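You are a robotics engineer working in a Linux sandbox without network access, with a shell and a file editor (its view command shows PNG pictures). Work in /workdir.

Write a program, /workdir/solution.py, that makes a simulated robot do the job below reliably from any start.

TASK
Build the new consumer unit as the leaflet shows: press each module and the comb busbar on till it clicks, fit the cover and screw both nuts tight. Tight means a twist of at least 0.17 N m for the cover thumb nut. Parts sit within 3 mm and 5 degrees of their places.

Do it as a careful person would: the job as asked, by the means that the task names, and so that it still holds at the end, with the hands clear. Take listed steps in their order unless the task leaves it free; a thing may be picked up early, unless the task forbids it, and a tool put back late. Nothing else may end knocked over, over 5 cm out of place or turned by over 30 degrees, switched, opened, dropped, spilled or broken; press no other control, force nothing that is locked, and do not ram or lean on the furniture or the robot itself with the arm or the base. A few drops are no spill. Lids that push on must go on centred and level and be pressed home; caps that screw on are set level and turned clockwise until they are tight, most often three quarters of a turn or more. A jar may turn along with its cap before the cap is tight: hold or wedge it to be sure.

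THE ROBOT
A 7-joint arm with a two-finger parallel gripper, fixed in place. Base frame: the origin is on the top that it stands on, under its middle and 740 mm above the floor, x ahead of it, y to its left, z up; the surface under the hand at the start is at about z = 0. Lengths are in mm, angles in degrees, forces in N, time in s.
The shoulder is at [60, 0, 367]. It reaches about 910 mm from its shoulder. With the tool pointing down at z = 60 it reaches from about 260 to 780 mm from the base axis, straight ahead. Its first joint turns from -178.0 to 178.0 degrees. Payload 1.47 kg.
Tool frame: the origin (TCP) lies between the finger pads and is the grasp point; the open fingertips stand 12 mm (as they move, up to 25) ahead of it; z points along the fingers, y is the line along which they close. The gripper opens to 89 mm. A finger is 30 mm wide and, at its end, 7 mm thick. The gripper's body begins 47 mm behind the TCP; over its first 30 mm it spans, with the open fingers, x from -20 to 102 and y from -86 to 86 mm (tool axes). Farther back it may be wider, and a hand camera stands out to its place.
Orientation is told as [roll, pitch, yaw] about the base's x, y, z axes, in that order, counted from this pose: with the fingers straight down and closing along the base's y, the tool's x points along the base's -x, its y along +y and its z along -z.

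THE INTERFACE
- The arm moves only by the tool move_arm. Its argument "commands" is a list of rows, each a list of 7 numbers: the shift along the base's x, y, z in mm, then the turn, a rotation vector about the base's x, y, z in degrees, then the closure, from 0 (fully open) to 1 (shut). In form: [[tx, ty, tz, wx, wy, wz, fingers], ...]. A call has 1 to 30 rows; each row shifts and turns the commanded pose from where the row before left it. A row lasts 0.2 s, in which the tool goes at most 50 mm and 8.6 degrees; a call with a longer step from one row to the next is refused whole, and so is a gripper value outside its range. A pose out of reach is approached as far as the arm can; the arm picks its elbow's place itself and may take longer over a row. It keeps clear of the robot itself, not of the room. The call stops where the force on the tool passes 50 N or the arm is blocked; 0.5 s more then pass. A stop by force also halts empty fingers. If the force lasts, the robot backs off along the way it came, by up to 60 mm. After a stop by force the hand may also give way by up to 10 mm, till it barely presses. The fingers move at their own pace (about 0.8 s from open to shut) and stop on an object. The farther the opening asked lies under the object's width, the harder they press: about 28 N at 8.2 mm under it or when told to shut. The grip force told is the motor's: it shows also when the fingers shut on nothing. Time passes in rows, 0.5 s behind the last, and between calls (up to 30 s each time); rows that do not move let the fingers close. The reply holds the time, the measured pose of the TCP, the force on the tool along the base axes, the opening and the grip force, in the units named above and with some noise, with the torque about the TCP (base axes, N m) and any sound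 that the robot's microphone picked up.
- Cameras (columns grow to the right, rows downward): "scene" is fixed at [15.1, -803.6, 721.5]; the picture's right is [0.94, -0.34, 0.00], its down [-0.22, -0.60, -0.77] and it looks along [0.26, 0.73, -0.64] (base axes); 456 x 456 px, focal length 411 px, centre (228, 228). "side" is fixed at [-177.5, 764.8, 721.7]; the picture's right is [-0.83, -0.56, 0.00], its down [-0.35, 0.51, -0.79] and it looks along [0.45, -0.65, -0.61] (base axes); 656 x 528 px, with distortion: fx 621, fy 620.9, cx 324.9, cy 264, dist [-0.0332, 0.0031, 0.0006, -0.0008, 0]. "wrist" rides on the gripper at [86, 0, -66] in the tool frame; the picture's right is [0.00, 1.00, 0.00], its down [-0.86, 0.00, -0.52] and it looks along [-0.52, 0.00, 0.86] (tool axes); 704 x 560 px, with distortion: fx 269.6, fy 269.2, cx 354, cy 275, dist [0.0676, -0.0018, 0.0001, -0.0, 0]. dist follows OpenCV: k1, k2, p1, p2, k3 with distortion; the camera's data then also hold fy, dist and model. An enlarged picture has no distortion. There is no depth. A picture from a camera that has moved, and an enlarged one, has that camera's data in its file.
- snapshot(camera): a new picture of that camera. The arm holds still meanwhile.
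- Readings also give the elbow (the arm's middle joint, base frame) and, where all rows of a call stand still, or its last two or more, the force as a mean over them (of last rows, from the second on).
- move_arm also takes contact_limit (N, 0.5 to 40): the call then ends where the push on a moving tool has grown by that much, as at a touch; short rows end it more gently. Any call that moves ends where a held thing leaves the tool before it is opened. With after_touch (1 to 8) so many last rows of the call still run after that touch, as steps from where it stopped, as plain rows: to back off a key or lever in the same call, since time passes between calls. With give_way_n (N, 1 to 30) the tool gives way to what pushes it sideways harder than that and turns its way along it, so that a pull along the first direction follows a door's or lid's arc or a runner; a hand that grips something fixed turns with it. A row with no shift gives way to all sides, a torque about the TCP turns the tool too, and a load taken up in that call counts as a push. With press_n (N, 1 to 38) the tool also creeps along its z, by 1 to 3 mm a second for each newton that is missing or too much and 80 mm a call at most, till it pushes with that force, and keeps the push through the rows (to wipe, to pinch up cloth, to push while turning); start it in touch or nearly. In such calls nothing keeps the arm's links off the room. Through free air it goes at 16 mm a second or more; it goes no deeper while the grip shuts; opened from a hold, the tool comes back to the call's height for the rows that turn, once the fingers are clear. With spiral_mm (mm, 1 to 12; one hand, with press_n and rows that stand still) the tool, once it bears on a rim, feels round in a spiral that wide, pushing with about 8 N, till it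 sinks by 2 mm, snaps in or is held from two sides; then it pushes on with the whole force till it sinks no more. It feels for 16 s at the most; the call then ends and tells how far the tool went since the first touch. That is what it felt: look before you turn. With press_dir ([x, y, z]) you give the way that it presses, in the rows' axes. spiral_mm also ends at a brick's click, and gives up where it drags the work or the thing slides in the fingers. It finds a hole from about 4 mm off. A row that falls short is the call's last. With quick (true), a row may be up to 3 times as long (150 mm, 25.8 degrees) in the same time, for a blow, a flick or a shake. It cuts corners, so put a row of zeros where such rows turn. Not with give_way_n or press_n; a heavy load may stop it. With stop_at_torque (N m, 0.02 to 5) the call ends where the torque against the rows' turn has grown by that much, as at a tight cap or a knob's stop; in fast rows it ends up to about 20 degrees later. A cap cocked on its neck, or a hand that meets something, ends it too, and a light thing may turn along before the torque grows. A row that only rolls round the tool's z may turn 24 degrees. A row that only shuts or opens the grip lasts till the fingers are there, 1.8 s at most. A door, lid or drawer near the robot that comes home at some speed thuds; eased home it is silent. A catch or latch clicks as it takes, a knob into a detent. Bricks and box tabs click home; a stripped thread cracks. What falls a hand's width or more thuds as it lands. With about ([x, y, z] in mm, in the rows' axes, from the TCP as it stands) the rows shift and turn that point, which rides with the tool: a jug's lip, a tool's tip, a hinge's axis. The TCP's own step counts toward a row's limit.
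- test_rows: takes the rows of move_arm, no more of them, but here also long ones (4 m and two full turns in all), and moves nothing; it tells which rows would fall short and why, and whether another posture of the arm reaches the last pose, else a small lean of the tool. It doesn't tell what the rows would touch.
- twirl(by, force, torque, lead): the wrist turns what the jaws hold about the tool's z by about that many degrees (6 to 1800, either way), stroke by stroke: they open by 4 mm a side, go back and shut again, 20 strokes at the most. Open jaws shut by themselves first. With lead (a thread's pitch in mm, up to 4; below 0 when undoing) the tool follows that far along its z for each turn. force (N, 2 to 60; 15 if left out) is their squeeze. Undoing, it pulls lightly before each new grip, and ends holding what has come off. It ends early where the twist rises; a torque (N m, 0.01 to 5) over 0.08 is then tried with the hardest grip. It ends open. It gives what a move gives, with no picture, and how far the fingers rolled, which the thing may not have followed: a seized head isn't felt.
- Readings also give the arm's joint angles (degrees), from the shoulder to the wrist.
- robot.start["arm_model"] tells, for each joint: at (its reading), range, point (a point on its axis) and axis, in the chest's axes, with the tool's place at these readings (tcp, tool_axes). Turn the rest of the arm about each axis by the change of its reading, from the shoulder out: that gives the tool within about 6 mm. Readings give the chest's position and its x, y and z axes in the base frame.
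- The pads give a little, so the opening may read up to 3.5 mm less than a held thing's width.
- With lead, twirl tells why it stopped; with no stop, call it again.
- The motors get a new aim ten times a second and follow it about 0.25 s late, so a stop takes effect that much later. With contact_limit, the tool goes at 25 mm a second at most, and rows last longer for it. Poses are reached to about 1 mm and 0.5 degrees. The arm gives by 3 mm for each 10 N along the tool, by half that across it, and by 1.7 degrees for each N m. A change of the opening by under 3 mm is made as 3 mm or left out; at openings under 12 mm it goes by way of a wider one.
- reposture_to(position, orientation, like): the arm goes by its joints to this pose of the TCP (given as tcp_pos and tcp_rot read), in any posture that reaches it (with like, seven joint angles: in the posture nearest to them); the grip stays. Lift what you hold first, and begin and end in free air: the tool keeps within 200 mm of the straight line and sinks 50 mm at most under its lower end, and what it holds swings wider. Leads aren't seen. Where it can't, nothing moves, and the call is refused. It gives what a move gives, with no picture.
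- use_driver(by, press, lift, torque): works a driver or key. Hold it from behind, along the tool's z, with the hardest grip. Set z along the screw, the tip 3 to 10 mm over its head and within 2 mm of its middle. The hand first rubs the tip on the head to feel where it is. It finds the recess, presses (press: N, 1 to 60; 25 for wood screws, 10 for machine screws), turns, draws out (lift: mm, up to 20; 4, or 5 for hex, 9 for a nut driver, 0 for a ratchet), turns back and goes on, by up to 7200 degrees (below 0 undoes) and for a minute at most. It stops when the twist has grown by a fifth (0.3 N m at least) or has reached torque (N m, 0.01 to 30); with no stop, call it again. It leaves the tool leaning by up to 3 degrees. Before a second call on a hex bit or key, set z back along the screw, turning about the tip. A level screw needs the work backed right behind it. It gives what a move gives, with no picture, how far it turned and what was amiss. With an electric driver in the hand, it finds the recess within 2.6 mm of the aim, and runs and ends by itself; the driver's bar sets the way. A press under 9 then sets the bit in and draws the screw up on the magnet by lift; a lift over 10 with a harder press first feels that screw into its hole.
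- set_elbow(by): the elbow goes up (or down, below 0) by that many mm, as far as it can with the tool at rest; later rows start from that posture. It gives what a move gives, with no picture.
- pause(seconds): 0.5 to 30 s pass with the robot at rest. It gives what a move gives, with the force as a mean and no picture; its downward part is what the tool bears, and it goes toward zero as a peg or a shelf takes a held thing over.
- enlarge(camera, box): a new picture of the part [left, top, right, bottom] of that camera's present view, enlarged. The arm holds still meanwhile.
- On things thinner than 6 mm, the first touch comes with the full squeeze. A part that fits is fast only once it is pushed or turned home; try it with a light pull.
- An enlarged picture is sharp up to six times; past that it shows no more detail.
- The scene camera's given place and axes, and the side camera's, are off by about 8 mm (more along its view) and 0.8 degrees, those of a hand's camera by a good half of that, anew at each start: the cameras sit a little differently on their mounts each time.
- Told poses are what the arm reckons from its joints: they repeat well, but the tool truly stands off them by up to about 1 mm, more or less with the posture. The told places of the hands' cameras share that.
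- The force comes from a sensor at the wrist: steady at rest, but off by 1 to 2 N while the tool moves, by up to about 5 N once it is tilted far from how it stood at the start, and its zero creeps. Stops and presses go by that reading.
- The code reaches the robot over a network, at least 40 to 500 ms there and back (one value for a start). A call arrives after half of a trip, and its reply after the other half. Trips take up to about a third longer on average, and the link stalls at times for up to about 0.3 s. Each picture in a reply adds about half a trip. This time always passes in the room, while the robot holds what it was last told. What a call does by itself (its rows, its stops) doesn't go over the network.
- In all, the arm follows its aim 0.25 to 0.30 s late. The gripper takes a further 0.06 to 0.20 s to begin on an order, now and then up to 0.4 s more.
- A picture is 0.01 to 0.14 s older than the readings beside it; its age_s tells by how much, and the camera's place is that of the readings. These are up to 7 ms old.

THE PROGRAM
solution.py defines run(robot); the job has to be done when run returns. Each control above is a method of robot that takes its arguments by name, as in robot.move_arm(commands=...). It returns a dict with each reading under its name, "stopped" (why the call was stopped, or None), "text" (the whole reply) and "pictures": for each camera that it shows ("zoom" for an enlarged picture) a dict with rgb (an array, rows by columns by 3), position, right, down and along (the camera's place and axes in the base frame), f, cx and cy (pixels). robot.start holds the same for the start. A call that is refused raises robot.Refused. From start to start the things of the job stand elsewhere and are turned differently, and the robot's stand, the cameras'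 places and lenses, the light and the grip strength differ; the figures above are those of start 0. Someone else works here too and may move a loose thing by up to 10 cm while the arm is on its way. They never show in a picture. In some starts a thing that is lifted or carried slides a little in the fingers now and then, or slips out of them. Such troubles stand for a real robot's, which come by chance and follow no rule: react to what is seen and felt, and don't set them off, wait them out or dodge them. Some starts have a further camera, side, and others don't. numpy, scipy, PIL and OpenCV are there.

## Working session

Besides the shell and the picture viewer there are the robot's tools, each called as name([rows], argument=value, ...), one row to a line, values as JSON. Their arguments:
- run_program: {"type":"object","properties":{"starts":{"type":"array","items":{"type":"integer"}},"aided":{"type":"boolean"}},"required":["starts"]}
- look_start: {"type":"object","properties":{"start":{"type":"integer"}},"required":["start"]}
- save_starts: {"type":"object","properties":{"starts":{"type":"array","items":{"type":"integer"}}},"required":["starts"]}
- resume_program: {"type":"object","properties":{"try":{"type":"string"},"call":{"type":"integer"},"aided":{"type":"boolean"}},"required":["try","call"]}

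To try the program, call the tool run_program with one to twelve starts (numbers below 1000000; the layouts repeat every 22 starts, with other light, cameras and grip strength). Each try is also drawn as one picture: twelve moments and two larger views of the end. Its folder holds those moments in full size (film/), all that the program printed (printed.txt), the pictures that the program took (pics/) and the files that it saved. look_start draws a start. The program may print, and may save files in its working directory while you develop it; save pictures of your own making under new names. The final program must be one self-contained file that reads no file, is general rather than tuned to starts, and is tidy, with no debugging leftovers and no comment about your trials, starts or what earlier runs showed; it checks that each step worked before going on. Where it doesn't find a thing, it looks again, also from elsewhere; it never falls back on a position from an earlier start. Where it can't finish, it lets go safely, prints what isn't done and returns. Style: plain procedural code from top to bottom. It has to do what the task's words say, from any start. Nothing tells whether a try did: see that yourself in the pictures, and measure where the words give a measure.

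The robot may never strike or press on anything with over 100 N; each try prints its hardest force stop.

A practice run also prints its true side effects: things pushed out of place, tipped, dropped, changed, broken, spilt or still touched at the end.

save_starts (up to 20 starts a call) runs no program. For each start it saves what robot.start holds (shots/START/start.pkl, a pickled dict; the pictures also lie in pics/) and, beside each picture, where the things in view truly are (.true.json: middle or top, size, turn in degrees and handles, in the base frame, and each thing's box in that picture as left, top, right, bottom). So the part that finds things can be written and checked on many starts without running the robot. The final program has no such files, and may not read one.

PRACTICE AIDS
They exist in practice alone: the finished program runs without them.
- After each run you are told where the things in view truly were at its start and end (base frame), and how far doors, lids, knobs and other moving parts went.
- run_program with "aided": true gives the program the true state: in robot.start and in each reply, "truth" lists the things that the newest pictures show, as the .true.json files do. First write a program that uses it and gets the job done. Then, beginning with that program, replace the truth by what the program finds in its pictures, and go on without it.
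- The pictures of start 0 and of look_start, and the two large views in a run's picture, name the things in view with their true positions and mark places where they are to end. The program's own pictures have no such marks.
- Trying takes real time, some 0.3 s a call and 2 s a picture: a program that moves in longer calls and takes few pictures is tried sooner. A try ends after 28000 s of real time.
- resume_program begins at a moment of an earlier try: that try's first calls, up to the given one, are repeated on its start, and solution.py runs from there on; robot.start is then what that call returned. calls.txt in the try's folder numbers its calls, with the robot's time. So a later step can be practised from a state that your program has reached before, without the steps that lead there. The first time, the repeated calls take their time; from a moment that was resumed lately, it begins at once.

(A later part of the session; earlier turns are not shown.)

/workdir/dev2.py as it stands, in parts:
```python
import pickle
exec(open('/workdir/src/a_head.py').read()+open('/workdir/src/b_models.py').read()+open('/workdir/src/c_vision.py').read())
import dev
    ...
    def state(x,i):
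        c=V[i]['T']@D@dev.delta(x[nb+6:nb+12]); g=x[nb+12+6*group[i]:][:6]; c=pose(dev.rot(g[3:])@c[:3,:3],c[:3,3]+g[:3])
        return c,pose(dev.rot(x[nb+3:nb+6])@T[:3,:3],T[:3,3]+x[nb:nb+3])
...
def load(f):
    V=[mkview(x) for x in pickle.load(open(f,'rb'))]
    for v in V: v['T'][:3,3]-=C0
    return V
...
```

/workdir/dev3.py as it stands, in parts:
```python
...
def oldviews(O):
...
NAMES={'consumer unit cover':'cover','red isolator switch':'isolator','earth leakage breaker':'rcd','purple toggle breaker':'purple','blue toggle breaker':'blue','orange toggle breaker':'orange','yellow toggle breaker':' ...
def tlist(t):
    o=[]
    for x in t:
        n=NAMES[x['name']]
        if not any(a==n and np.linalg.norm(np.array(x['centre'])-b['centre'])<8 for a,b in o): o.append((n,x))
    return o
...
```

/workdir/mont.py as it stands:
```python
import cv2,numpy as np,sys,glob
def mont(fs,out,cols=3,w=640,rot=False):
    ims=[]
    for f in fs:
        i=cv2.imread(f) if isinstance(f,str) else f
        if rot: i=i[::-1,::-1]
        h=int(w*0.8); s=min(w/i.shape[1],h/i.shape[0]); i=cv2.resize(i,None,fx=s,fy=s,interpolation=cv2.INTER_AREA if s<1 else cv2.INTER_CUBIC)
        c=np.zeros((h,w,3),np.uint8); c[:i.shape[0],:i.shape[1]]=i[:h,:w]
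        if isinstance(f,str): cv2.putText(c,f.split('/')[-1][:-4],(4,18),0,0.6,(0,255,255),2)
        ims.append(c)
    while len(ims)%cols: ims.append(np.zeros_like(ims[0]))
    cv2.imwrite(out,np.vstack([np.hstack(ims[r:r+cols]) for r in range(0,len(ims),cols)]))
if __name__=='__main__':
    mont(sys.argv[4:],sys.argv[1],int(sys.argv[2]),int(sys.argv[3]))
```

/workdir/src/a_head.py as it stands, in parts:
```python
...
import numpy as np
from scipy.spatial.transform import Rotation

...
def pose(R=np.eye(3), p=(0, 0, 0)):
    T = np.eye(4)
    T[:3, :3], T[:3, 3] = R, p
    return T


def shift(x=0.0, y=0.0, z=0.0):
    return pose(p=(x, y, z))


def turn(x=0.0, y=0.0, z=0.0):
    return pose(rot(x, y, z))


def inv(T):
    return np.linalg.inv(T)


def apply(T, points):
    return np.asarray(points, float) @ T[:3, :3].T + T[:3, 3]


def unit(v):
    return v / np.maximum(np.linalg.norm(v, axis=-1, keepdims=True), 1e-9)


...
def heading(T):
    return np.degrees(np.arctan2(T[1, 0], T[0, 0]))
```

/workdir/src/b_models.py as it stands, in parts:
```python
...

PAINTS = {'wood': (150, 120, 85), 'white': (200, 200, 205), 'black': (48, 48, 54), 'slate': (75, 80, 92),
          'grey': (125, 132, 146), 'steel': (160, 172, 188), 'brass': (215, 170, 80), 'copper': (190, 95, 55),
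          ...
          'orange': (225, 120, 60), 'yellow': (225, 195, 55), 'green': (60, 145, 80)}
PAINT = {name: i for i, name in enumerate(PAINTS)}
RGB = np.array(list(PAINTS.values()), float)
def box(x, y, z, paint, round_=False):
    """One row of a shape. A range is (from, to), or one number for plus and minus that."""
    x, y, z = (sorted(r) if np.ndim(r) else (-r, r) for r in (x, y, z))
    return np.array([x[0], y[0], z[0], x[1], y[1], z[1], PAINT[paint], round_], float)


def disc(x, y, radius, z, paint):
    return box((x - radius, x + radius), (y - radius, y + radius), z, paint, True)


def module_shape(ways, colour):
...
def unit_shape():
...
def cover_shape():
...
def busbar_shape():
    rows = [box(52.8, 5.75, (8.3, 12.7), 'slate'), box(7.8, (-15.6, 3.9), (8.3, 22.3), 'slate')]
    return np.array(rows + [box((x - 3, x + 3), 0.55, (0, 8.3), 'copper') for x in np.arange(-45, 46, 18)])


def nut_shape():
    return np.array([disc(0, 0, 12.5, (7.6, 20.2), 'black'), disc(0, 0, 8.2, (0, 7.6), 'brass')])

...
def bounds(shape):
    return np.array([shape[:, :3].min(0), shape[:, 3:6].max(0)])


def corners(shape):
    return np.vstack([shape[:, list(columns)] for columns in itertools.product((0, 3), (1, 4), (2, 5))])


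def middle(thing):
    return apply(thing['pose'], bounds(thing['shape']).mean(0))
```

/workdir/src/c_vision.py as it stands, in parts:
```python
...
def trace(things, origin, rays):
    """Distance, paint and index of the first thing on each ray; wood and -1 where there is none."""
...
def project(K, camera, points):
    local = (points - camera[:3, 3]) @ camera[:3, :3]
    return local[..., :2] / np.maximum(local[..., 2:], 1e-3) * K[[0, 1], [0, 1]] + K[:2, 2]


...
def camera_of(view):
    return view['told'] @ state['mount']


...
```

```bash
cd /workdir && python3 - <<'EOF'
import re
s=open('src/b_models.py').read()
a=s.index('PAINTS = '); b=s.index('PAINT = {')
s=s[:a]+'''PAINTS = {'wood': (128, 107, 85), 'white': (178, 177, 177), 'black': (50, 50, 52), 'slate': (76, 77, 83),
          'grey': (124, 128, 134), 'brass': (175, 145, 75), 'copper': (125, 75, 55), 'handle': (85, 108, 133),
          'red': (185, 75, 75), 'purple': (112, 82, 150), 'blue': (75, 108, 180), 'orange': (190, 112, 62),
          'yellow': (210, 195, 80), 'green': (68, 122, 82)}
'''+s[b:]
open('src/b_models.py','w').write(s)
s=open('src/a_head.py').read()
s=s.replace("from scipy.spatial.transform","from scipy.spatial import ConvexHull\nfrom scipy.spatial.transform")
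open('src/a_head.py','w').write(s)
EOF
cat >> src/b_models.py <<'EOF'
def solid_rows(shape):
    return shape[(shape[:, 3:6] - shape[:, :3]).min(1) > 0.6]


def resting_poses(shape):
    """The poses in which a shape lies still on a level top, its middle over the origin; the steadiest first."""
    solid, points = solid_rows(shape), []
    for row in solid:
        ring = np.radians(np.arange(0, 360, 15))
        rim = (row[:2] + row[3:5]) / 2 + (row[3] - row[0]) / 2 * np.c_[np.cos(ring), np.sin(ring)]
        points += [np.c_[rim, np.full(len(rim), z)] for z in row[[2, 5]]] if row[7] else [corners(row[None])]
    points = np.vstack(points)
    weight = np.average((solid[:, :3] + solid[:, 3:6]) / 2, 0, np.prod(solid[:, 3:6] - solid[:, :3], 1))
    rests = []
    for normal in np.unique(ConvexHull(points).equations[:, :3].round(6) + 0.0, axis=0):
        R = Rotation.align_vectors([[0, 0, -1]], [normal])[0].as_matrix()
        around = (points - weight) @ R.T
        height = -around[:, 2].min()
        margin = -ConvexHull(around[around[:, 2] < 0.01 - height, :2]).equations[:, 2].max()
        if margin > 0.1 * height:
            centre = R @ bounds(shape).mean(0)
            rests.append((margin / height, pose(R, (-centre[0], -centre[1], height - (R @ weight)[2]))))
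    return [T for _, T in sorted(rests, key=lambda rest: -rest[0])]


def make_thing(name, shape, paint, rests=None, solid=None):
    return {'name': name, 'shape': shape, 'paint': PAINT[paint], 'pose': None,
            'solid': solid_rows(shape) if solid is None else solid, 'rests': rests or resting_poses(shape)}


EOF
cat > src/d_detect.py <<'EOF'
# ---------------------------------------------------------------- finding things

def tone(rgb):
    """Red against blue, green against both, and lightness, as logarithms."""
    return np.log(rgb + 8) @ np.array([[1, -0.5, 1 / 3], [0, 1, 1 / 3], [-1, -0.5, 1 / 3]], np.float32)


def likeness(view, paint):
    """How well each pixel of a view suits a paint, from 0 to 1."""
    if paint not in view['likeness']:
        wanted = tone(RGB[paint])
        vivid = np.hypot(*wanted[:2])
        spread = np.array([0.075 + 0.25 * vivid * (paint != PAINT['wood']), 0.035 + 0.14 * vivid * (paint != PAINT['wood']), 0.36])
        seen = tone(view['image'] * (200 / state['white']).astype(np.float32))
        view['likeness'][paint] = (1 + (((seen - wanted) / spread) ** 2).sum(2, dtype=np.float32) / 6) ** -3
    return view['likeness'][paint]


def free_pixels(view, things):
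    """1 where a view shows none of the things, else 0."""
    mask, camera = np.ones(view['image'].shape[:2], np.float32), camera_of(view)
    for thing in things + view['hand']:
        for row in thing['shape']:
            points = apply(thing['pose'], corners(row[None]))
            depth = (points - camera[:3, 3]) @ camera[:3, 2]
            if depth.max() > 10:
                uv = project(view['K'], camera, points + np.maximum(10 - depth, 0)[:, None] * camera[:3, 2])
                cv2.fillConvexPoly(mask, cv2.convexHull(uv.round().astype(np.int32)), 0)
    return mask


def top_view(thing, rest):
    """Sample points of a resting thing as seen from above: rows of x, y, z, paint and weight, and a ring around it."""
    points = apply(rest, corners(thing['shape']))
    step = max(1.5, np.ptp(points, axis=0).max() / 70)
    x, y = np.meshgrid(*[np.arange(points[:, k].min() - 7 * step, points[:, k].max() + 7 * step, step) for k in (0, 1)])
    eye = np.array([0, 0, 1e5])
    rays = unit(np.c_[x.ravel(), y.ravel(), 0 * x.ravel()] - eye)
    depth, paint, owner = trace([{'shape': thing['shape'], 'pose': rest}], eye, rays)
    hit, random, rows = (owner == 0).reshape(x.shape), np.random.default_rng(0), []
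    for p in np.unique(paint[owner == 0]):
        cells = np.flatnonzero(cv2.erode((hit & (paint.reshape(x.shape) == p)).astype(np.uint8), np.ones((2, 2))))
        share = len(cells) ** 0.5 * (0.3 if p in (PAINT['black'], PAINT['grey']) and p != thing['paint'] else 1)
        cells = random.permutation(cells)[:int(1.2 * len(cells) ** 0.5)]
        rows += [(*(eye + depth[i] * rays[i]), p, share / len(cells)) for i in cells]
    rows = np.array(rows)
    rows[:, 4] /= rows[:, 4].sum()
    away = cv2.distanceTransform((~hit).astype(np.uint8), cv2.DIST_L2, 3)
    ring = random.permutation(np.flatnonzero((away > 2.5) & (away < 5)))[:36]
    return rows, np.c_[x.ravel()[ring], y.ravel()[ring]]


def make_map(views, known, centre, radius, cell):
    """A square of the bench, with each view's pixels that the known things leave free."""
    ticks = np.arange(-radius, radius, cell)
    grid = np.stack(np.meshgrid(centre[0] + ticks, centre[1] + ticks), 2).astype(np.float32)
    return {'views': views, 'free': [free_pixels(view, known) for view in views], 'grid': grid, 'cell': cell, 'layers': {}}


def layer(chart, paint, z):
    """The mean and the least likeness to a paint, over the views, of the map's points at height z."""
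    key = (paint, 4 * round(z / 4))
    if key not in chart['layers']:
        grid, cell = chart['grid'], chart['cell']
        total, count, least = 0.15, 0.5, np.ones(grid.shape[:2], np.float32)
        for view, free in zip(chart['views'], chart['free']):
            camera = inv(camera_of(view))
            warp = view['K'] @ np.c_[cell * camera[:3, :2], apply(camera, [*grid[0, 0], key[1]])]
            value, shown = (cv2.warpPerspective(image, warp, grid.shape[:2], flags=cv2.INTER_LINEAR | cv2.WARP_INVERSE_MAP)
                            for image in (likeness(view, paint), free))
            total, count, least = total + value * shown, count + shown, np.minimum(least, value + 1 - shown)
        chart['layers'][key] = total / count, np.where(count > 1, least, 0.4)
    return chart['layers'][key]


def guesses(thing, rest, chart):
    """The likeliest poses of a thing in one resting pose, with their scores."""
    rows, ring = top_view(thing, rest)
    cell, size, floor = chart['cell'], len(chart['grid']), apply(rest, corners(thing['shape']))[:, 2].min()
    radius = np.linalg.norm(ring, axis=1).max()
    body = rows[rows[:, 3] == thing['paint']]
    window = (int(1.4 * radius / cell) | 1,) * 2
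    rough = cv2.blur(layer(chart, thing['paint'], np.median(body[:, 2]))[0], window)
    wood = cv2.blur(1 - layer(chart, PAINT['wood'], 0)[0], (window[0] + int(100 / cell),) * 2)
    stride = max(1, round(radius / 12 / cell))
    v, u = np.nonzero(((rough > 0.2) & (wood < 0.85))[::stride, ::stride])
    if not len(u):
        return []
    terms = [(x, y, w, layer(chart, int(p), z)[0]) for x, y, z, p, w in rows]
    terms += [(x, y, -0.8 / len(ring), layer(chart, thing['paint'], max(floor, 0))[1]) for x, y in ring]
    yaws = np.arange(0, 360, 7.5)
    cos, sin, scores = np.cos(np.radians(yaws))[:, None], np.sin(np.radians(yaws))[:, None], 0
    at = (v * size + u) * stride
    for x, y, weight, values in terms:
        offset = np.round((x * sin + y * cos) / cell) * size + np.round((x * cos - y * sin) / cell)
        scores = scores + np.float32(weight) * values.take(at + offset.astype(int), mode='clip')
    places, found = chart['grid'].reshape(-1, 2)[at], []
    for _ in range(4):
        k, i = np.unravel_index(scores.argmax(), scores.shape)
        found.append((scores[k, i], shift(*places[i]) @ turn(z=yaws[k]) @ rest))
        alike = np.cos(np.radians(yaws - yaws[k])) > (-2 if thing['shape'][:, 7].all() else 0.5)
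        scores[np.ix_(alike, np.linalg.norm(places - places[i], axis=1) < 0.6 * radius)] = -1
    return found


def agreement(thing, views, others):
    """How well the views' colours suit a thing at its pose, from 0 to 1; small paints count for much."""
    sums, counts = np.zeros(len(RGB)), np.zeros(len(RGB))
    for view in views:
        camera, K = camera_of(view), view['K']
        uv = project(K, camera, apply(thing['pose'], corners(thing['shape'])))
        low, high = (np.clip(end, 0, np.array(view['image'].shape[1::-1]) - 1) for end in (uv.min(0), uv.max(0)))
        u, v = (a.ravel().round().astype(int) for a in np.meshgrid(*np.linspace(low, high, 45).T))
        rays = unit(np.c_[u, v, np.ones(len(u))] @ inv(K).T) @ camera[:3, :3].T
        _, paint, owner = trace([thing] + others + view['hand'], camera[:3, 3], rays)
        for p in np.unique(paint[owner == 0]):
            cells = (owner == 0) & (paint == p)
            sums[p] += likeness(view, p)[v[cells], u[cells]].sum()
            counts[p] += cells.sum()
    weights = counts ** 0.35 * (counts > 0.004 * counts.sum())
    return np.exp(weights @ np.log(0.03 + sums / np.maximum(counts, 1)) / weights.sum()) if counts.any() else 0.0


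def best_views(thing, views, count=3):
    """The views that show a thing largest and most of it."""
    def worth(view):
        camera, size = camera_of(view), np.array(view['image'].shape[1::-1])
        uv = project(view['K'], camera, apply(thing['pose'], corners(thing['shape'])))
        return ((uv > 0) & (uv < size * (1, 0.9))).all(1).mean() * view['K'][0, 0] / np.linalg.norm(camera[:3, 3] - middle(thing))
    return sorted(views, key=worth, reverse=True)[:count]


def judge(thing, T, views, others, reach):
    """Fit a thing that rests about at T. Gives its pose and how sure that is, from 0 to 1."""
    trial = dict(thing, pose=T)
    views = best_views(trial, views)
    trial['pose'], edges, _ = fit(trial, views, others, (reach, reach, 0.2, 0.3, 0.3, 6), reach * np.array([1, 0.8, 0.6, 0.4, 0.3]))
    colours = agreement(trial, views, others)
    state['last'] = (round(edges, 2), round(colours, 2))
    return trial['pose'], np.sqrt(edges * colours)


def search(thing, chart, others):
    """A thing's likeliest poses on a map, each with how sure it is; the surest first."""
    found = sorted((guess for rest in thing['rests'] for guess in guesses(thing, rest, chart)), key=lambda guess: -guess[0])
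    reach = max(2 * chart['cell'], np.ptp(bounds(thing['shape']), axis=0).max() / 16)
    judged = [judge(thing, T, chart['views'], others, reach) + (round(float(score), 2), state['last']) for score, T in found[:6] if score > 0.6 * found[0][0] > 0]
    return sorted(judged, key=lambda result: -result[1])


EOF
cat > /tmp/g.py <<'EOF'
import sys; sys.path.insert(0,'/workdir')
from dev3 import *
for n,sh in dict(m1=module_shape(1,'red'),m2=module_shape(2,'red'),bl=module_shape(1,None),bus=busbar_shape(),nut=nut_shape(),cov=cover_shape()).items():
    r=resting_poses(sh); print(n,len(r),[(tuple(T[2,:3].round(2).tolist()),round(float(T[2,3]),1)) for T in r[:9]])
print(np.c_[tone(RGB)-np.array([0,0,np.log(208)])])
EOF
python3 /tmp/g.py
```

```text
m1 8 [((1.0, 0.0, 0.0), 8.8), ((-1.0, 0.0, 0.0), 8.8), ((0.0, 0.0, 1.0), 0.0), ((0.0, 1.0, 0.0), 43.0), ((-0.0, -1.0, 0.0), 43.0), ((-0.0, -0.7, -0.72), 62.9), ((-0.0, -0.29, -0.96), 69.5), ((0.0, 0.71, -0.7), 62.8)]
m2 8 [((1.0, 0.0, 0.0), 17.8), ((-1.0, 0.0, 0.0), 17.8), ((0.0, 0.0, 1.0), 0.0), ((0.0, 0.71, -0.7), 62.8), ((0.0, 1.0, 0.0), 43.0), ((-0.0, -1.0, 0.0), 43.0), ((-0.0, -0.29, -0.96), 69.5), ((-0.0, -0.7, -0.72), 62.9)]
bl 8 [((1.0, 0.0, 0.0), 8.8), ((-1.0, 0.0, 0.0), 8.8), ((0.0, 0.0, 1.0), 0.0), ((-0.0, 0.0, -1.0), 65.8), ((0.0, 0.7, -0.72), 62.9), ((-0.0, -0.7, -0.72), 62.9), ((0.0, 1.0, 0.0), 43.0), ((-0.0, -1.0, 0.0), 43.0)]
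bus 5 [((0.0, 0.48, 0.88), 0.3), ((-0.0, 0.0, -1.0), 22.3), ((0.0, 1.0, 0.0), 15.6), ((-0.0, -0.98, -0.19), 8.0), ((-0.0, -0.85, 0.53), 0.5)]
nut 50 [((-0.0, 0.0, -1.0), 20.2), ((0.0, 0.0, 1.0), 0.0), ((0.61, -0.79, 0.0), 12.4), ((0.79, -0.61, 0.0), 12.4), ((-0.79, -0.61, 0.0), 12.4), ((-0.61, 0.79, 0.0), 12.4), ((-0.61, -0.79, 0.0), 12.4), ((0.79, 0.61, 0.0), 12.4), ((-0.79, 0.61, 0.0), 12.4)]
cov 6 [((0.0, 0.13, -0.99), 75.6), ((0.0, 0.0, 1.0), 0.0), ((-0.0, -1.0, 0.0), 73.4), ((0.0, 1.0, 0.0), 73.4), ((1.0, 0.0, 0.0), 129.4), ((-1.0, 0.0, 0.0), 129.4)]
[[ 0.38  0.02 -0.61]
 [ 0.01 -0.   -0.12]
 [-0.03 -0.02 -1.27]
 [-0.08 -0.03 -0.88]
 [-0.07 -0.01 -0.42]
 [ 0.79  0.22 -0.45]
 [ 0.75 -0.1  -0.85]
 [-0.42  0.01 -0.59]
 [ 0.84 -0.42 -0.64]
 [-0.28 -0.43 -0.55]
 [-0.82 -0.07 -0.53]
 [ 1.04  0.02 -0.56]
 [ 0.91  0.38 -0.28]
 [-0.17  0.45 -0.77]]
```

```bash
cd /workdir && python3 - <<'EOF'
s=open('src/b_models.py').read()
a=s.index("    solid, points = solid_rows(shape), []"); b=s.index("    weight = np.average")
s=s[:a]+"    solid = solid_rows(shape)\n    points = corners(solid)\n"+s[b:]
s+='''def make_parts():
    """The things to look for, by name. Modules may also stand in a slotted stand, the busbar in a grooved block."""
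    raised = shift(z=8)
    sheet = np.array([box(210, (0, 306), (-3, 0), 'white')])
    prop = np.array([box(210, y, z, 'white') for y, z in (((0, 306), (-40, 0)), ((20, 250), (-100, 0)), ((50, 190), (-170, 0)))])
    block = np.array([box(60, (2 * s, 25 * s), (0, 16), 'wood') for s in (-1, 1)] + [box(60, 2, (0, 15.8), 'black')])
    parts = [make_thing('unit', unit_shape(), 'white', [shift()]),
             make_thing('leaflet', sheet, 'white', [shift(y=-78, z=2) @ turn(x=59.2)], prop),
             make_thing('cover', cover_shape(), 'white', [shift()])]
    for name, (_, ways, colour) in MODULES.items():
        shape = module_shape(ways, colour)
        parts.append(make_thing(name, shape, 'white' if colour else 'grey', [raised] + resting_poses(shape)))
    parts.append(make_thing('busbar', busbar_shape(), 'slate', [raised] + resting_poses(busbar_shape())))
    for name in NUTS:
        parts.append(make_thing(name, nut_shape(), 'black', [shift(), shift(z=20.2) @ turn(x=180), shift(y=10, z=12.5) @ turn(x=90)]))
    parts.append(make_thing('block', block, 'wood', [shift()]))
    return {part['name']: part for part in parts}


'''
s=s.replace("PAINTS = {","""# Along the rail: each module's place, its ways and its toggle's colour.
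MODULES = {'isolator': (-72, 2, 'red'), 'earth leakage breaker': (-36, 2, 'black'), 'purple breaker': (-9, 1, 'purple'),
           'blue breaker': (9, 1, 'blue'), 'orange breaker': (27, 1, 'orange'), 'yellow breaker': (45, 1, 'yellow'),
           'green breaker': (63, 1, 'green'), 'blanking module': (81, 1, None)}
NUTS = {'left nut': -113, 'right nut': 113}
PAINTS = {""",1)
open('src/b_models.py','w').write(s)
EOF
cat >> dev3.py <<'EOF'
NAMES.update({'earth leakage breaker':'earth leakage breaker','grey blanking module':'blanking module',**{f'{c} toggle breaker':f'{c} breaker' for c in 'purple blue orange yellow green'.split()}})
def white_of(V):
    px=np.vstack([v['image'][30:420:4,40:660:4].reshape(-1,3) for v in V]); m=px.min(1); return np.median(px[m>np.percentile(m,93)],0)
EOF
cat > /tmp/g.py <<'EOF'
import sys; sys.path.insert(0,'/workdir')
from dev3 import *
for s in map(int,sys.argv[1:]):
    O,t=pickle.load(open(f'runs/008_start{s}/o.pkl','rb')); V=oldviews(O); t=tlist(t)
    for v in V: v['likeness']={}
    state['mount']=np.eye(4); state['white']=white_of(V); P=make_parts()
    known=[dict(shape=np.array([box((-215,135),(-128,217),(72,100),'slate'),disc(60,0,65,(100,420),'white')]),pose=np.eye(4))]
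    print('==',s)
    for n,th in P.items():
        t0=time.time()
        ch=make_map(V,known,(350,0),850,6 if n in('unit','leaflet','cover') else 3)
        r=search(th,ch,known)
        if not r: print(n,'none'); continue
        th['pose']=r[0][0]
        if n=='unit':
            th['pose'],sup,state['mount']=fit(th,V,known,(10,10,.1,.1,.1,3),(12,10,8,6,4,3,2,2),mount_slack=(5,.6)); print(sup,state['mount'][:3,3],th['pose'][:3,3],heading(th['pose']))
        def err(T):
            c=middle(dict(th,pose=T)); e=[(np.linalg.norm(c-x['centre']),(heading(T)-x['yaw']+180)%360-180 if x['tilt']<80 else 0) for a,x in t if a in n]
            return '%.0f/%.0f'%min(e) if e else '?'
        print(n[:8].ljust(8),'%.1fs'%(time.time()-t0),' | '.join(f'{err(T)} {q:.2f} c{sc} {l[0]},{l[1]}' for T,q,sc,l in r[:4]))
        known.append(th)
EOF
python3 /tmp/g.py 44 55 62
```

```text
== 44
0.5136935603256847 [ 0.83 -0.94  5.11] [311.2   -0.09   1.45] -89.9796483158682
unit     1.8s ? 0.36 c0.49 0.36,0.36 | ? 0.35 c0.46 0.39,0.31 | ? 0.18 c0.42 0.11,0.3 | ? 0.18 c0.42 0.12,0.26
leaflet  0.4s 18/0 0.80 c0.55 0.87,0.74 | 123/165 0.28 c0.48 0.11,0.7 | 79/-140 0.22 c0.48 0.08,0.65 | 26/150 0.21 c0.55 0.07,0.58
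cover    1.3s 1/0 0.75 c0.45 0.86,0.65 | 1/-180 0.31 c0.32 0.59,0.16 | 109/0 0.24 c0.28 0.3,0.2
isolator 4.6s 705/0 0.43 c0.62 0.35,0.52 | 695/0 0.34 c0.61 0.29,0.4 | 689/0 0.34 c0.62 0.21,0.54 | 693/0 0.29 c0.64 0.11,0.78
earth le 4.2s 533/-176 0.48 c0.55 0.62,0.37 | 416/85 0.35 c0.53 0.23,0.53 | 400/-179 0.28 c0.53 0.14,0.57 | 542/-162 0.21 c0.53 0.12,0.34
purple b 3.7s 768/-166 0.12 c0.55 0.06,0.24 | 425/-98 0.12 c0.59 0.04,0.35 | 432/91 0.09 c0.61 0.02,0.4 | 427/-98 0.08 c0.62 0.01,0.5
blue bre 3.3s 1/-0 0.51 c0.57 0.58,0.45 | 673/-119 0.12 c0.59 0.04,0.39 | 683/70 0.10 c0.61 0.02,0.44 | 671/-119 0.08 c0.62 0.01,0.55
orange b 3.6s 430/-97 0.43 c0.54 0.26,0.74 | 406/-98 0.12 c0.59 0.04,0.39 | 411/91 0.10 c0.61 0.02,0.44 | 410/-98 0.08 c0.62 0.01,0.55
yellow b 3.5s 794/68 0.21 c0.56 0.14,0.32 | 801/-114 0.15 c0.56 0.05,0.43 | 790/-122 0.13 c0.58 0.03,0.53 | 789/58 0.11 c0.57 0.03,0.4
green br 3.8s 372/-134 0.24 c0.51 0.15,0.38 | 409/-33 0.20 c0.53 0.05,0.75 | 407/-97 0.14 c0.53 0.03,0.71 | 409/114 0.13 c0.52 0.04,0.45
blanking 3.5s 2/-0 0.78 c0.83 0.86,0.7 | 2/180 0.78 c0.8 0.86,0.7 | 8/-0 0.73 c0.77 0.77,0.69 | 10/180 0.70 c0.75 0.74,0.67
busbar   1.1s 572/-2 0.34 c0.45 0.2,0.56 | 246/-2 0.26 c0.46 0.14,0.49 | 269/179 0.21 c0.44 0.09,0.46 | 245/-15 0.18 c0.46 0.12,0.28
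left nut 1.3s 3/-88 0.60 c0.62 0.95,0.38 | 2/3 0.53 c0.53 0.88,0.32 | 5/87 0.29 c0.42 0.34,0.25 | 250/100 0.28 c0.47 0.14,0.54
right nu 1.2s 2/3 0.53 c0.53 0.88,0.32 | 223/32 0.29 c0.46 0.17,0.48 | 250/100 0.28 c0.47 0.14,0.54 | 247/114 0.23 c0.53 0.11,0.47
block    0.5s 353/-146 0.13 c0.6 0.05,0.36 | 349/29 0.13 c0.58 0.05,0.36 | 736/72 0.10 c0.57 0.03,0.34 | 728/-95 0.06 c0.58 0.01,0.33
== 55
0.5064102564102564 [-4.47  2.2   5.25] [309.64 301.93   1.17] -89.83245013732538
unit     1.6s ? 0.47 c0.48 0.54,0.42 | ? 0.35 c0.41 0.4,0.31 | ? 0.15 c0.39 0.08,0.27 | ? 0.12 c0.37 0.05,0.26
leaflet  0.4s 19/0 0.76 c0.5 0.8,0.71 | 55/-175 0.28 c0.5 0.12,0.67 | 114/-174 0.26 c0.49 0.1,0.68 | 756/-25 0.17 c0.48 0.11,0.27
cover    1.2s 4/0 0.58 c0.38 0.68,0.49 | 95/177 0.12 c0.27 0.1,0.14 | 642/137 0.09 c0.31 0.03,0.24 | 963/-35 0.04 c0.24 0.04,0.03
isolator 4.5s 682/29 0.19 c0.6 0.14,0.27 | 297/-131 0.17 c0.59 0.09,0.31 | 310/149 0.15 c0.65 0.07,0.31 | 295/-4 0.13 c0.6 0.07,0.24
earth le 4.4s 602/0 0.23 c0.6 0.08,0.66 | 595/0 0.19 c0.65 0.09,0.4 | 613/0 0.17 c0.63 0.11,0.29 | 579/0 0.17 c0.59 0.08,0.37
purple b 3.7s 2/-0 0.56 c0.59 0.69,0.45 | 522/-102 0.41 c0.57 0.37,0.45 | 663/80 0.24 c0.61 0.11,0.52 | 667/-112 0.17 c0.59 0.09,0.3
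blue bre 3.7s 785/-130 0.43 c0.57 0.37,0.5 | 779/56 0.32 c0.57 0.21,0.5 | 355/52 0.21 c0.61 0.11,0.41 | 359/-140 0.17 c0.59 0.09,0.3
orange b 3.8s 1/0 0.55 c0.63 0.62,0.48 | 8/1 0.45 c0.57 0.46,0.44 | 803/82 0.22 c0.61 0.12,0.4 | 804/-112 0.16 c0.59 0.08,0.31
yellow b 3.5s 235/42 0.23 c0.57 0.17,0.32 | 231/53 0.22 c0.61 0.12,0.41 | 235/-139 0.17 c0.59 0.1,0.3 | 240/34 0.14 c0.58 0.07,0.28
green br 3.8s 1/0 0.54 c0.6 0.66,0.44 | 508/83 0.42 c0.55 0.26,0.68 | 21/-167 0.29 c0.54 0.24,0.35 | 552/78 0.26 c0.55 0.14,0.49
blanking 3.4s 1167/0 0.26 c0.56 0.12,0.57 | 59/0 0.16 c0.59 0.06,0.45 | 62/0 0.15 c0.59 0.06,0.39 | 1172/0 0.14 c0.56 0.03,0.61
busbar   1.2s 363/-159 0.14 c0.42 0.04,0.54 | 371/-39 0.14 c0.42 0.05,0.42 | 377/-142 0.10 c0.43 0.04,0.29 | 359/-60 0.09 c0.42 0.03,0.29
left nut 1.4s 2/1 0.61 c0.65 0.59,0.64 | 388/121 0.31 c0.46 0.24,0.41 | 12/-157 0.24 c0.45 0.19,0.3 | 2/91 0.21 c0.47 0.19,0.24
right nu 1.4s 286/91 0.36 c0.44 0.26,0.5 | 388/121 0.31 c0.46 0.24,0.41 | 276/29 0.29 c0.35 0.21,0.39 | 378/-179 0.23 c0.44 0.14,0.38
block    0.6s 321/-1 0.26 c0.55 0.21,0.34 | 423/-152 0.18 c0.54 0.1,0.33 | 405/-116 0.11 c0.54 0.04,0.33 | 420/92 0.05 c0.54 0.01,0.3
== 62
0.5090817356205852 [-4.1   3.14 -0.68] [503.19  64.77  -0.79] -134.8983320094067
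unit     1.6s ? 0.47 c0.45 0.59,0.38 | ? 0.31 c0.4 0.31,0.3 | ? 0.17 c0.4 0.11,0.26 | ? 0.13 c0.42 0.09,0.19
leaflet  0.4s 16/1 0.51 c0.58 0.36,0.71 | 820/-25 0.29 c0.47 0.25,0.35 | 57/169 0.28 c0.55 0.15,0.53 | 825/152 0.19 c0.48 0.06,0.63
cover    1.3s 2/-1 0.63 c0.39 0.64,0.62 | 1120/-12 0.18 c0.28 0.16,0.21 | 653/-132 0.09 c0.27 0.05,0.16 | 361/-55 0.03 c0.28 0.03,0.03
isolator 4.5s 973/-35 0.24 c0.63 0.08,0.67 | 427/141 0.21 c0.63 0.07,0.63 | 427/-46 0.21 c0.64 0.07,0.65 | 395/-98 0.17 c0.61 0.05,0.54
earth le 4.5s 578/0 0.21 c0.63 0.07,0.63 | 579/0 0.19 c0.64 0.07,0.5 | 611/0 0.17 c0.61 0.05,0.54 | 582/0 0.17 c0.64 0.06,0.43
purple b 4.0s 853/-110 0.16 c0.67 0.09,0.27 | 505/-176 0.14 c0.6 0.15,0.13 | 584/142 0.12 c0.64 0.04,0.42 | 843/67 0.09 c0.65 0.03,0.26
blue bre 3.9s 268/-69 0.29 c0.57 0.12,0.73 | 244/116 0.21 c0.57 0.1,0.43 | 267/148 0.21 c0.58 0.06,0.7 | 255/-68 0.18 c0.57 0.11,0.29
orange b 3.8s 8/-0 0.54 c0.66 0.62,0.48 | 2/0 0.54 c0.58 0.6,0.49 | 164/67 0.26 c0.57 0.11,0.59 | 387/-174 0.18 c0.6 0.13,0.26
yellow b 4.1s 788/89 0.26 c0.57 0.11,0.59 | 366/-152 0.20 c0.57 0.08,0.48 | 949/-152 0.16 c0.6 0.12,0.22 | 318/-25 0.15 c0.58 0.06,0.4
green br 4.2s 611/127 0.23 c0.56 0.08,0.69 | 515/-174 0.20 c0.57 0.08,0.45 | 623/-48 0.14 c0.58 0.06,0.36 | 466/-177 0.14 c0.6 0.14,0.14
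blanking 3.7s 52/0 0.19 c0.6 0.15,0.23 | 52/0 0.18 c0.63 0.1,0.3 | 54/0 0.18 c0.63 0.1,0.31 | 57/0 0.15 c0.63 0.07,0.3
busbar   1.2s 281/157 0.20 c0.43 0.18,0.23 | 295/157 0.20 c0.43 0.16,0.24 | 353/-13 0.18 c0.43 0.04,0.87 | 312/-49 0.12 c0.43 0.02,0.72
left nut 1.5s 2/-151 0.64 c0.49 0.77,0.53 | 3/74 0.55 c0.51 0.58,0.51 | 3/94 0.35 c0.37 0.34,0.37 | 3/-150 0.31 c0.37 0.37,0.26
right nu 1.3s 3/74 0.55 c0.51 0.58,0.51 | 3/-68 0.43 c0.33 0.5,0.37 | 3/94 0.35 c0.37 0.34,0.37 | 1/-121 0.21 c0.35 0.32,0.14
block    0.6s 435/-138 0.14 c0.55 0.06,0.34 | 350/72 0.14 c0.54 0.06,0.32 | 325/-88 0.13 c0.52 0.05,0.34 | 399/-41 0.10 c0.53 0.03,0.31
```

```bash
cd /workdir && cat > /tmp/g2.py <<'EOF'
import sys; sys.path.insert(0,'/workdir')
from dev3 import *
s=int(sys.argv[1])
O,t=pickle.load(open(f'runs/008_start{s}/o.pkl','rb')); V=oldviews(O); t=tlist(t)
for v in V: v['likeness']={}
state['mount']=np.eye(4); state['white']=white_of(V); P=make_parts()
known=[dict(shape=np.array([box((-215,135),(-128,217),(72,100),'slate'),disc(60,0,65,(100,420),'white')]),pose=np.eye(4))]
for n in ('unit','leaflet','cover'):
    th=P[n]; r=search(th,make_map(V,known,(350,0),850,6),known); th['pose']=r[0][0]; known.append(th)
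    if n=='unit': th['pose'],sup,state['mount']=fit(th,V,known[:1],(10,10,.1,.1,.1,3),(12,10,8,6,4,3,2,2),mount_slack=(5,.6))
ch=make_map(V,known,(350,0),850,3)
L=[layer(ch,PAINT['white'],36)[0],layer(ch,PAINT['white'],0)[1],layer(ch,PAINT['wood'],0)[0],layer(ch,PAINT['slate'],12)[0],layer(ch,PAINT['white'],64)[0]]
ims=[cv2.cvtColor((np.clip(l,0,1)*255).astype(np.uint8)[::-1],cv2.COLOR_GRAY2BGR) for l in L]
ims.append((V[3]['image']*(.4+.6*ch['free'][3][...,None])).astype(np.uint8)[...,::-1])
mont(ims,'v/a.png',3,660)
EOF
python3 /tmp/g2.py 62
```

```text
(no output)
```

View /workdir/v/a.png

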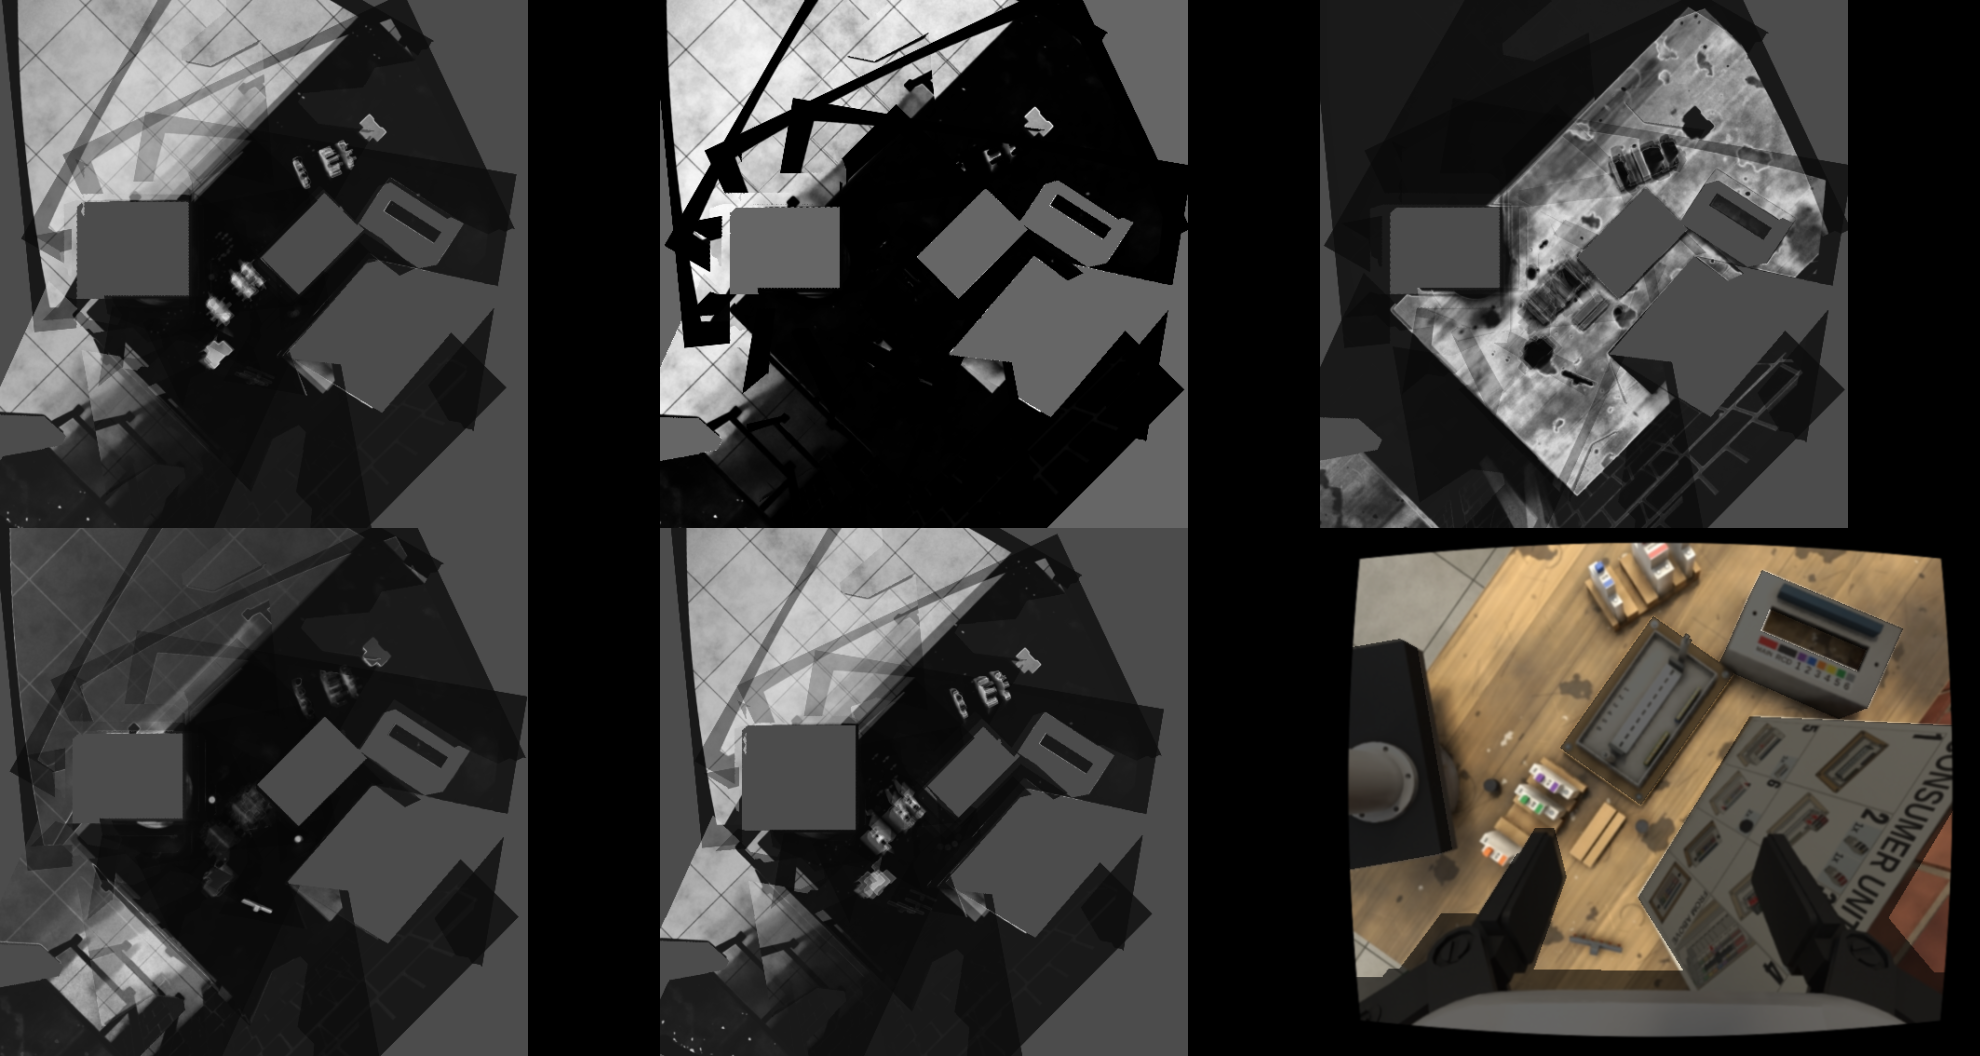

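```bash
cd /workdir && cat >> src/b_models.py <<'EOF'
def clearance(shape, poses, things, limit=40.0):
    """The least gap between a shape and the things, for each pose of the shape; limit where it is wider."""
    poses = np.reshape(poses, (-1, 4, 4))
    gaps = np.full(len(poses), limit)
    half = (shape[:, 3:6] - shape[:, :3]) / 2
    centres = np.einsum('pij,nj->pni', poses[:, :3, :3], shape[:, :3] + half) + poses[:, None, :3, 3]
    for thing in things:
        R, solid = thing['pose'][:3, :3], thing['solid']
        local, (low, high) = (centres - thing['pose'][:3, 3]) @ R, bounds(solid)
        p, n = np.nonzero(np.linalg.norm(local - local.clip(low, high), axis=2) - np.linalg.norm(half, axis=1) < gaps[:, None])
        size = (solid[:, 3:6] - solid[:, :3]) / 2
        between = local[p, n][:, None] - solid[:, :3] - size
        rough = np.linalg.norm(np.maximum(np.abs(between) - size, 0), axis=2) - np.linalg.norm(half[n], axis=1)[:, None]
        k, m = np.nonzero(rough < gaps[p, None])
        if len(k):
            own = poses[:, :3, :3].transpose(0, 2, 1) @ R
            crossed = unit(np.cross(own[:, :, None], np.eye(3)) + 1e-6).reshape(-1, 9, 3)
            axes = np.concatenate([own, np.broadcast_to(np.eye(3), own.shape), crossed], 1)
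            spans, axes = np.abs(axes @ own.transpose(0, 2, 1))[p[k]], axes[p[k]]
            gap = (np.abs(axes @ between[k, m, :, None]) - np.abs(axes) @ size[m, :, None] - spans @ half[n[k], :, None])
            np.minimum.at(gaps, p[k], gap.max(1)[:, 0])
    return gaps


EOF
python3 - <<'EOF'
s=open('src/d_detect.py').read()
s=s.replace("""        vivid = np.hypot(*wanted[:2])
        spread = np.array([0.075 + 0.25 * vivid * (paint != PAINT['wood']), 0.035 + 0.14 * vivid * (paint != PAINT['wood']), 0.36])
""","""        vivid = np.hypot(*wanted[:2])
        spread = (0.11, 0.04, 0.6) if paint == PAINT['wood'] else (0.075 + 0.25 * vivid, 0.035 + 0.14 * vivid, 0.36)
""")
s=s.replace("mask, camera = np.ones(view['image'].shape[:2], np.float32), camera_of(view)","mask, camera = (cv2.erode(view['image'].max(2),np.ones((7,7)))>1).astype(np.float32), camera_of(view)")
s=s.replace("""    wood = cv2.blur(1 - layer(chart, PAINT['wood'], 0)[0], (window[0] + int(100 / cell),) * 2)
""","")
s=s.replace("(wood < 0.85)","chart['bench']")
s=s.replace("""    return {'views': views, 'free': [free_pixels(view, known) for view in views], 'grid': grid, 'cell': cell, 'layers': {}}
""","""    return {'views': views, 'free': [free_pixels(view, known) for view in views], 'grid': grid, 'cell': cell,
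            'bench': bench_margin(grid) > 15, 'layers': {}}
""")
s=s.replace("def make_map(","""def bench_margin(points):
    \"\"\"How far inside the bench's outline points lie.\"\"\"
    return -(points[..., :2] @ state['bench'][:, :2].T + state['bench'][:, 2]).max(-1)


def find_bench(chart):
    \"\"\"The outline of the widest stretch of wood on a map, as the equations of its sides.\"\"\"
    wood = cv2.morphologyEx((layer(chart, PAINT['wood'], 0)[0] > 0.4).astype(np.uint8), cv2.MORPH_OPEN, np.ones((3, 3)))
    _, labels, sizes, _ = cv2.connectedComponentsWithStats(cv2.morphologyEx(wood, cv2.MORPH_CLOSE, np.ones((7, 7))))
    return ConvexHull(chart['grid'][labels == 1 + sizes[1:, cv2.CC_STAT_AREA].argmax()]).equations


def make_map(""")
s=s.replace("""    judged = [""","""    found = [(score, T) for score, T in found if clearance(thing['solid'], T, others)[0] > -8]
    judged = [""")
open('src/d_detect.py','w').write(s)
s=open('/tmp/g.py').read()
s=s.replace("pose=np.eye(4))]\n","pose=np.eye(4))]\n    known[0]['solid']=known[0]['shape']; state['bench']=np.array([[0,0,-1e3]]); state['bench']=find_bench(make_map(V,known,(250,0),950,6))\n")
s=s.replace("        known.append(th)","        if r[0][1]>.33: known.append(th)").replace("r[:4]","r[:3]")
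open('/tmp/g.py','w').write(s)
EOF
python3 /tmp/g.py 44 55 62
```

```text
== 44
0.5136935603256847 [ 0.83 -0.94  5.11] [311.2   -0.09   1.45] -89.9796483158682
unit     2.0s ? 0.37 c0.56 0.36,0.39 | ? 0.36 c0.54 0.39,0.34 | ? 0.19 c0.47 0.11,0.32
leaflet  0.5s 18/0 0.80 c0.56 0.87,0.74 | 169/175 0.36 c0.41 0.21,0.62 | 150/-124 0.27 c0.45 0.12,0.6
cover    1.3s 1/0 0.75 c0.48 0.86,0.65 | 1/-180 0.29 c0.33 0.54,0.15
isolator 2.5s 2/0 0.67 c0.63 0.72,0.63 | 22/0 0.37 c0.53 0.21,0.66 | 20/0 0.29 c0.51 0.12,0.68
earth le 2.1s 557/26 0.23 c0.5 0.27,0.2 | 549/22 0.23 c0.5 0.25,0.21 | 705/23 0.22 c0.49 0.27,0.17
purple b 1.9s 457/20 0.38 c0.48 0.56,0.25 | 607/20 0.29 c0.47 0.41,0.21 | 462/-163 0.24 c0.5 0.2,0.29
blue bre 1.7s 153/-1 0.28 c0.47 0.37,0.22 | 520/151 0.16 c0.47 0.11,0.24 | 517/-20 0.11 c0.45 0.05,0.21
orange b 1.9s 758/20 0.46 c0.51 0.61,0.34 | 763/22 0.28 c0.46 0.3,0.26 | 1100/173 0.18 c0.47 0.11,0.3
yellow b 1.8s 342/142 0.20 c0.45 0.14,0.29 | 372/152 0.18 c0.47 0.12,0.28 | 368/-19 0.11 c0.45 0.05,0.24
green br 1.9s 979/162 0.16 c0.45 0.12,0.23 | 998/172 0.16 c0.47 0.11,0.23 | 994/-158 0.12 c0.46 0.07,0.19
blanking 2.0s 2/-0 0.78 c0.84 0.86,0.7 | 2/180 0.77 c0.82 0.86,0.7 | 8/-0 0.73 c0.76 0.77,0.69
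busbar   1.0s 560/179 0.35 c0.44 0.16,0.79 | 572/-2 0.34 c0.45 0.2,0.56 | 286/-4 0.22 c0.45 0.14,0.34
left nut 0.8s 3/-88 0.60 c0.62 0.95,0.38 | 2/3 0.53 c0.53 0.88,0.32 | 5/87 0.29 c0.42 0.34,0.25
right nu 0.7s 2/3 0.53 c0.53 0.88,0.32 | 250/100 0.28 c0.47 0.14,0.54 | 244/47 0.24 c0.45 0.15,0.41
block    0.6s 25/180 0.36 c0.43 0.45,0.29 | 63/-177 0.28 c0.45 0.25,0.32 | 63/-20 0.16 c0.48 0.08,0.3
== 55
0.5064102564102564 [-4.47  2.2   5.25] [309.64 301.93   1.17] -89.83245013732538
unit     1.8s ? 0.49 c0.57 0.54,0.46 | ? 0.37 c0.52 0.4,0.34 | ? 0.21 c0.41 0.17,0.27
leaflet  0.4s 19/0 0.76 c0.5 0.8,0.71 | 210/-22 0.19 c0.41 0.07,0.5
cover    1.2s 4/0 0.58 c0.38 0.68,0.49 | 95/-179 0.10 c0.28 0.07,0.14
isolator 2.3s 663/-175 0.27 c0.54 0.22,0.32 | 660/-166 0.23 c0.53 0.16,0.34 | 674/-130 0.21 c0.58 0.17,0.26
earth le 2.2s 7/0 0.34 c0.6 0.22,0.51 | 8/0 0.25 c0.63 0.21,0.3 | 12/0 0.23 c0.56 0.15,0.34
purple b 2.0s 2/-0 0.56 c0.59 0.69,0.45 | 165/19 0.25 c0.56 0.18,0.34 | 16/-178 0.24 c0.54 0.21,0.28
blue bre 2.0s 3/-0 0.53 c0.54 0.69,0.4 | 418/165 0.29 c0.54 0.24,0.35 | 538/151 0.27 c0.51 0.18,0.4
orange b 2.1s 1/0 0.54 c0.66 0.6,0.48 | 8/-1 0.44 c0.57 0.44,0.44 | 4/180 0.30 c0.53 0.25,0.37
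yellow b 2.0s 562/165 0.28 c0.54 0.23,0.35 | 344/62 0.14 c0.5 0.08,0.24 | 327/67 0.13 c0.5 0.06,0.26
green br 2.0s 1/0 0.54 c0.62 0.66,0.44 | 8/-0 0.46 c0.55 0.54,0.39 | 3/-180 0.35 c0.5 0.36,0.35
blanking 1.5s 59/0 0.16 c0.59 0.06,0.45 | 62/0 0.15 c0.59 0.06,0.39 | 53/0 0.14 c0.55 0.05,0.36
busbar   1.0s 391/-34 0.30 c0.38 0.15,0.6 | 402/145 0.30 c0.36 0.2,0.45 | 420/-36 0.20 c0.32 0.08,0.48
left nut 0.7s 2/1 0.61 c0.74 0.59,0.64 | 2/144 0.60 c0.47 0.57,0.64 | 3/121 0.58 c0.53 0.75,0.44
right nu 0.8s 3/121 0.58 c0.53 0.75,0.44 | 388/121 0.31 c0.46 0.24,0.41 | 398/158 0.26 c0.42 0.17,0.4
block    0.6s 197/1 0.27 c0.36 0.24,0.3 | 69/177 0.26 c0.35 0.22,0.29 | 700/163 0.22 c0.36 0.14,0.35
== 62
0.5090817356205852 [-4.1   3.14 -0.68] [503.19  64.77  -0.79] -134.8983320094067
unit     1.7s ? 0.50 c0.55 0.59,0.42 | ? 0.32 c0.51 0.31,0.33 | ? 0.16 c0.42 0.1,0.25
leaflet  0.5s 21/-0 0.80 c0.52 0.85,0.74 | 65/-173 0.34 c0.55 0.17,0.68 | 91/176 0.29 c0.45 0.12,0.71
cover    1.1s 2/-1 0.63 c0.39 0.64,0.62
isolator 2.8s 708/-22 0.48 c0.57 0.57,0.41 | 709/-66 0.46 c0.56 0.6,0.35 | 402/-83 0.20 c0.53 0.16,0.24
earth le 2.9s 142/0 0.23 c0.53 0.3,0.18 | 135/0 0.21 c0.56 0.23,0.2 | 386/0 0.15 c0.55 0.14,0.17
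purple b 2.6s 32/-154 0.22 c0.57 0.13,0.38 | 525/10 0.15 c0.56 0.14,0.16 | 505/-176 0.14 c0.6 0.15,0.13
blue bre 2.9s 392/-132 0.22 c0.57 0.13,0.38 | 814/33 0.15 c0.56 0.13,0.17 | 791/-154 0.15 c0.6 0.15,0.14
orange b 2.9s 8/-0 0.54 c0.67 0.62,0.48 | 2/0 0.54 c0.59 0.6,0.49 | 9/-180 0.33 c0.57 0.3,0.36
yellow b 2.3s 516/-132 0.22 c0.57 0.12,0.37 | 945/-41 0.17 c0.56 0.11,0.24 | 949/-152 0.16 c0.6 0.12,0.22
green br 2.3s 8/-0 0.53 c0.58 0.66,0.43 | 25/-154 0.23 c0.57 0.14,0.37 | 485/11 0.15 c0.56 0.14,0.16
blanking 2.1s 52/0 0.19 c0.6 0.15,0.23 | 52/0 0.18 c0.62 0.1,0.3 | 54/0 0.18 c0.63 0.1,0.31
busbar   1.0s 420/22 0.22 c0.34 0.13,0.4 | 1181/150 0.11 c0.34 0.08,0.16 | 1193/151 0.09 c0.3 0.05,0.16
left nut 0.9s 2/-151 0.64 c0.53 0.77,0.53 | 3/74 0.55 c0.51 0.58,0.51 | 920/179 0.17 c0.44 0.12,0.25
right nu 0.8s 3/74 0.55 c0.51 0.58,0.51 | 920/179 0.17 c0.44 0.12,0.25 | 933/6 0.12 c0.45 0.07,0.22
block    0.7s 197/179 0.27 c0.4 0.24,0.31 | 57/-23 0.22 c0.4 0.16,0.29 | 50/174 0.20 c0.43 0.13,0.31
```

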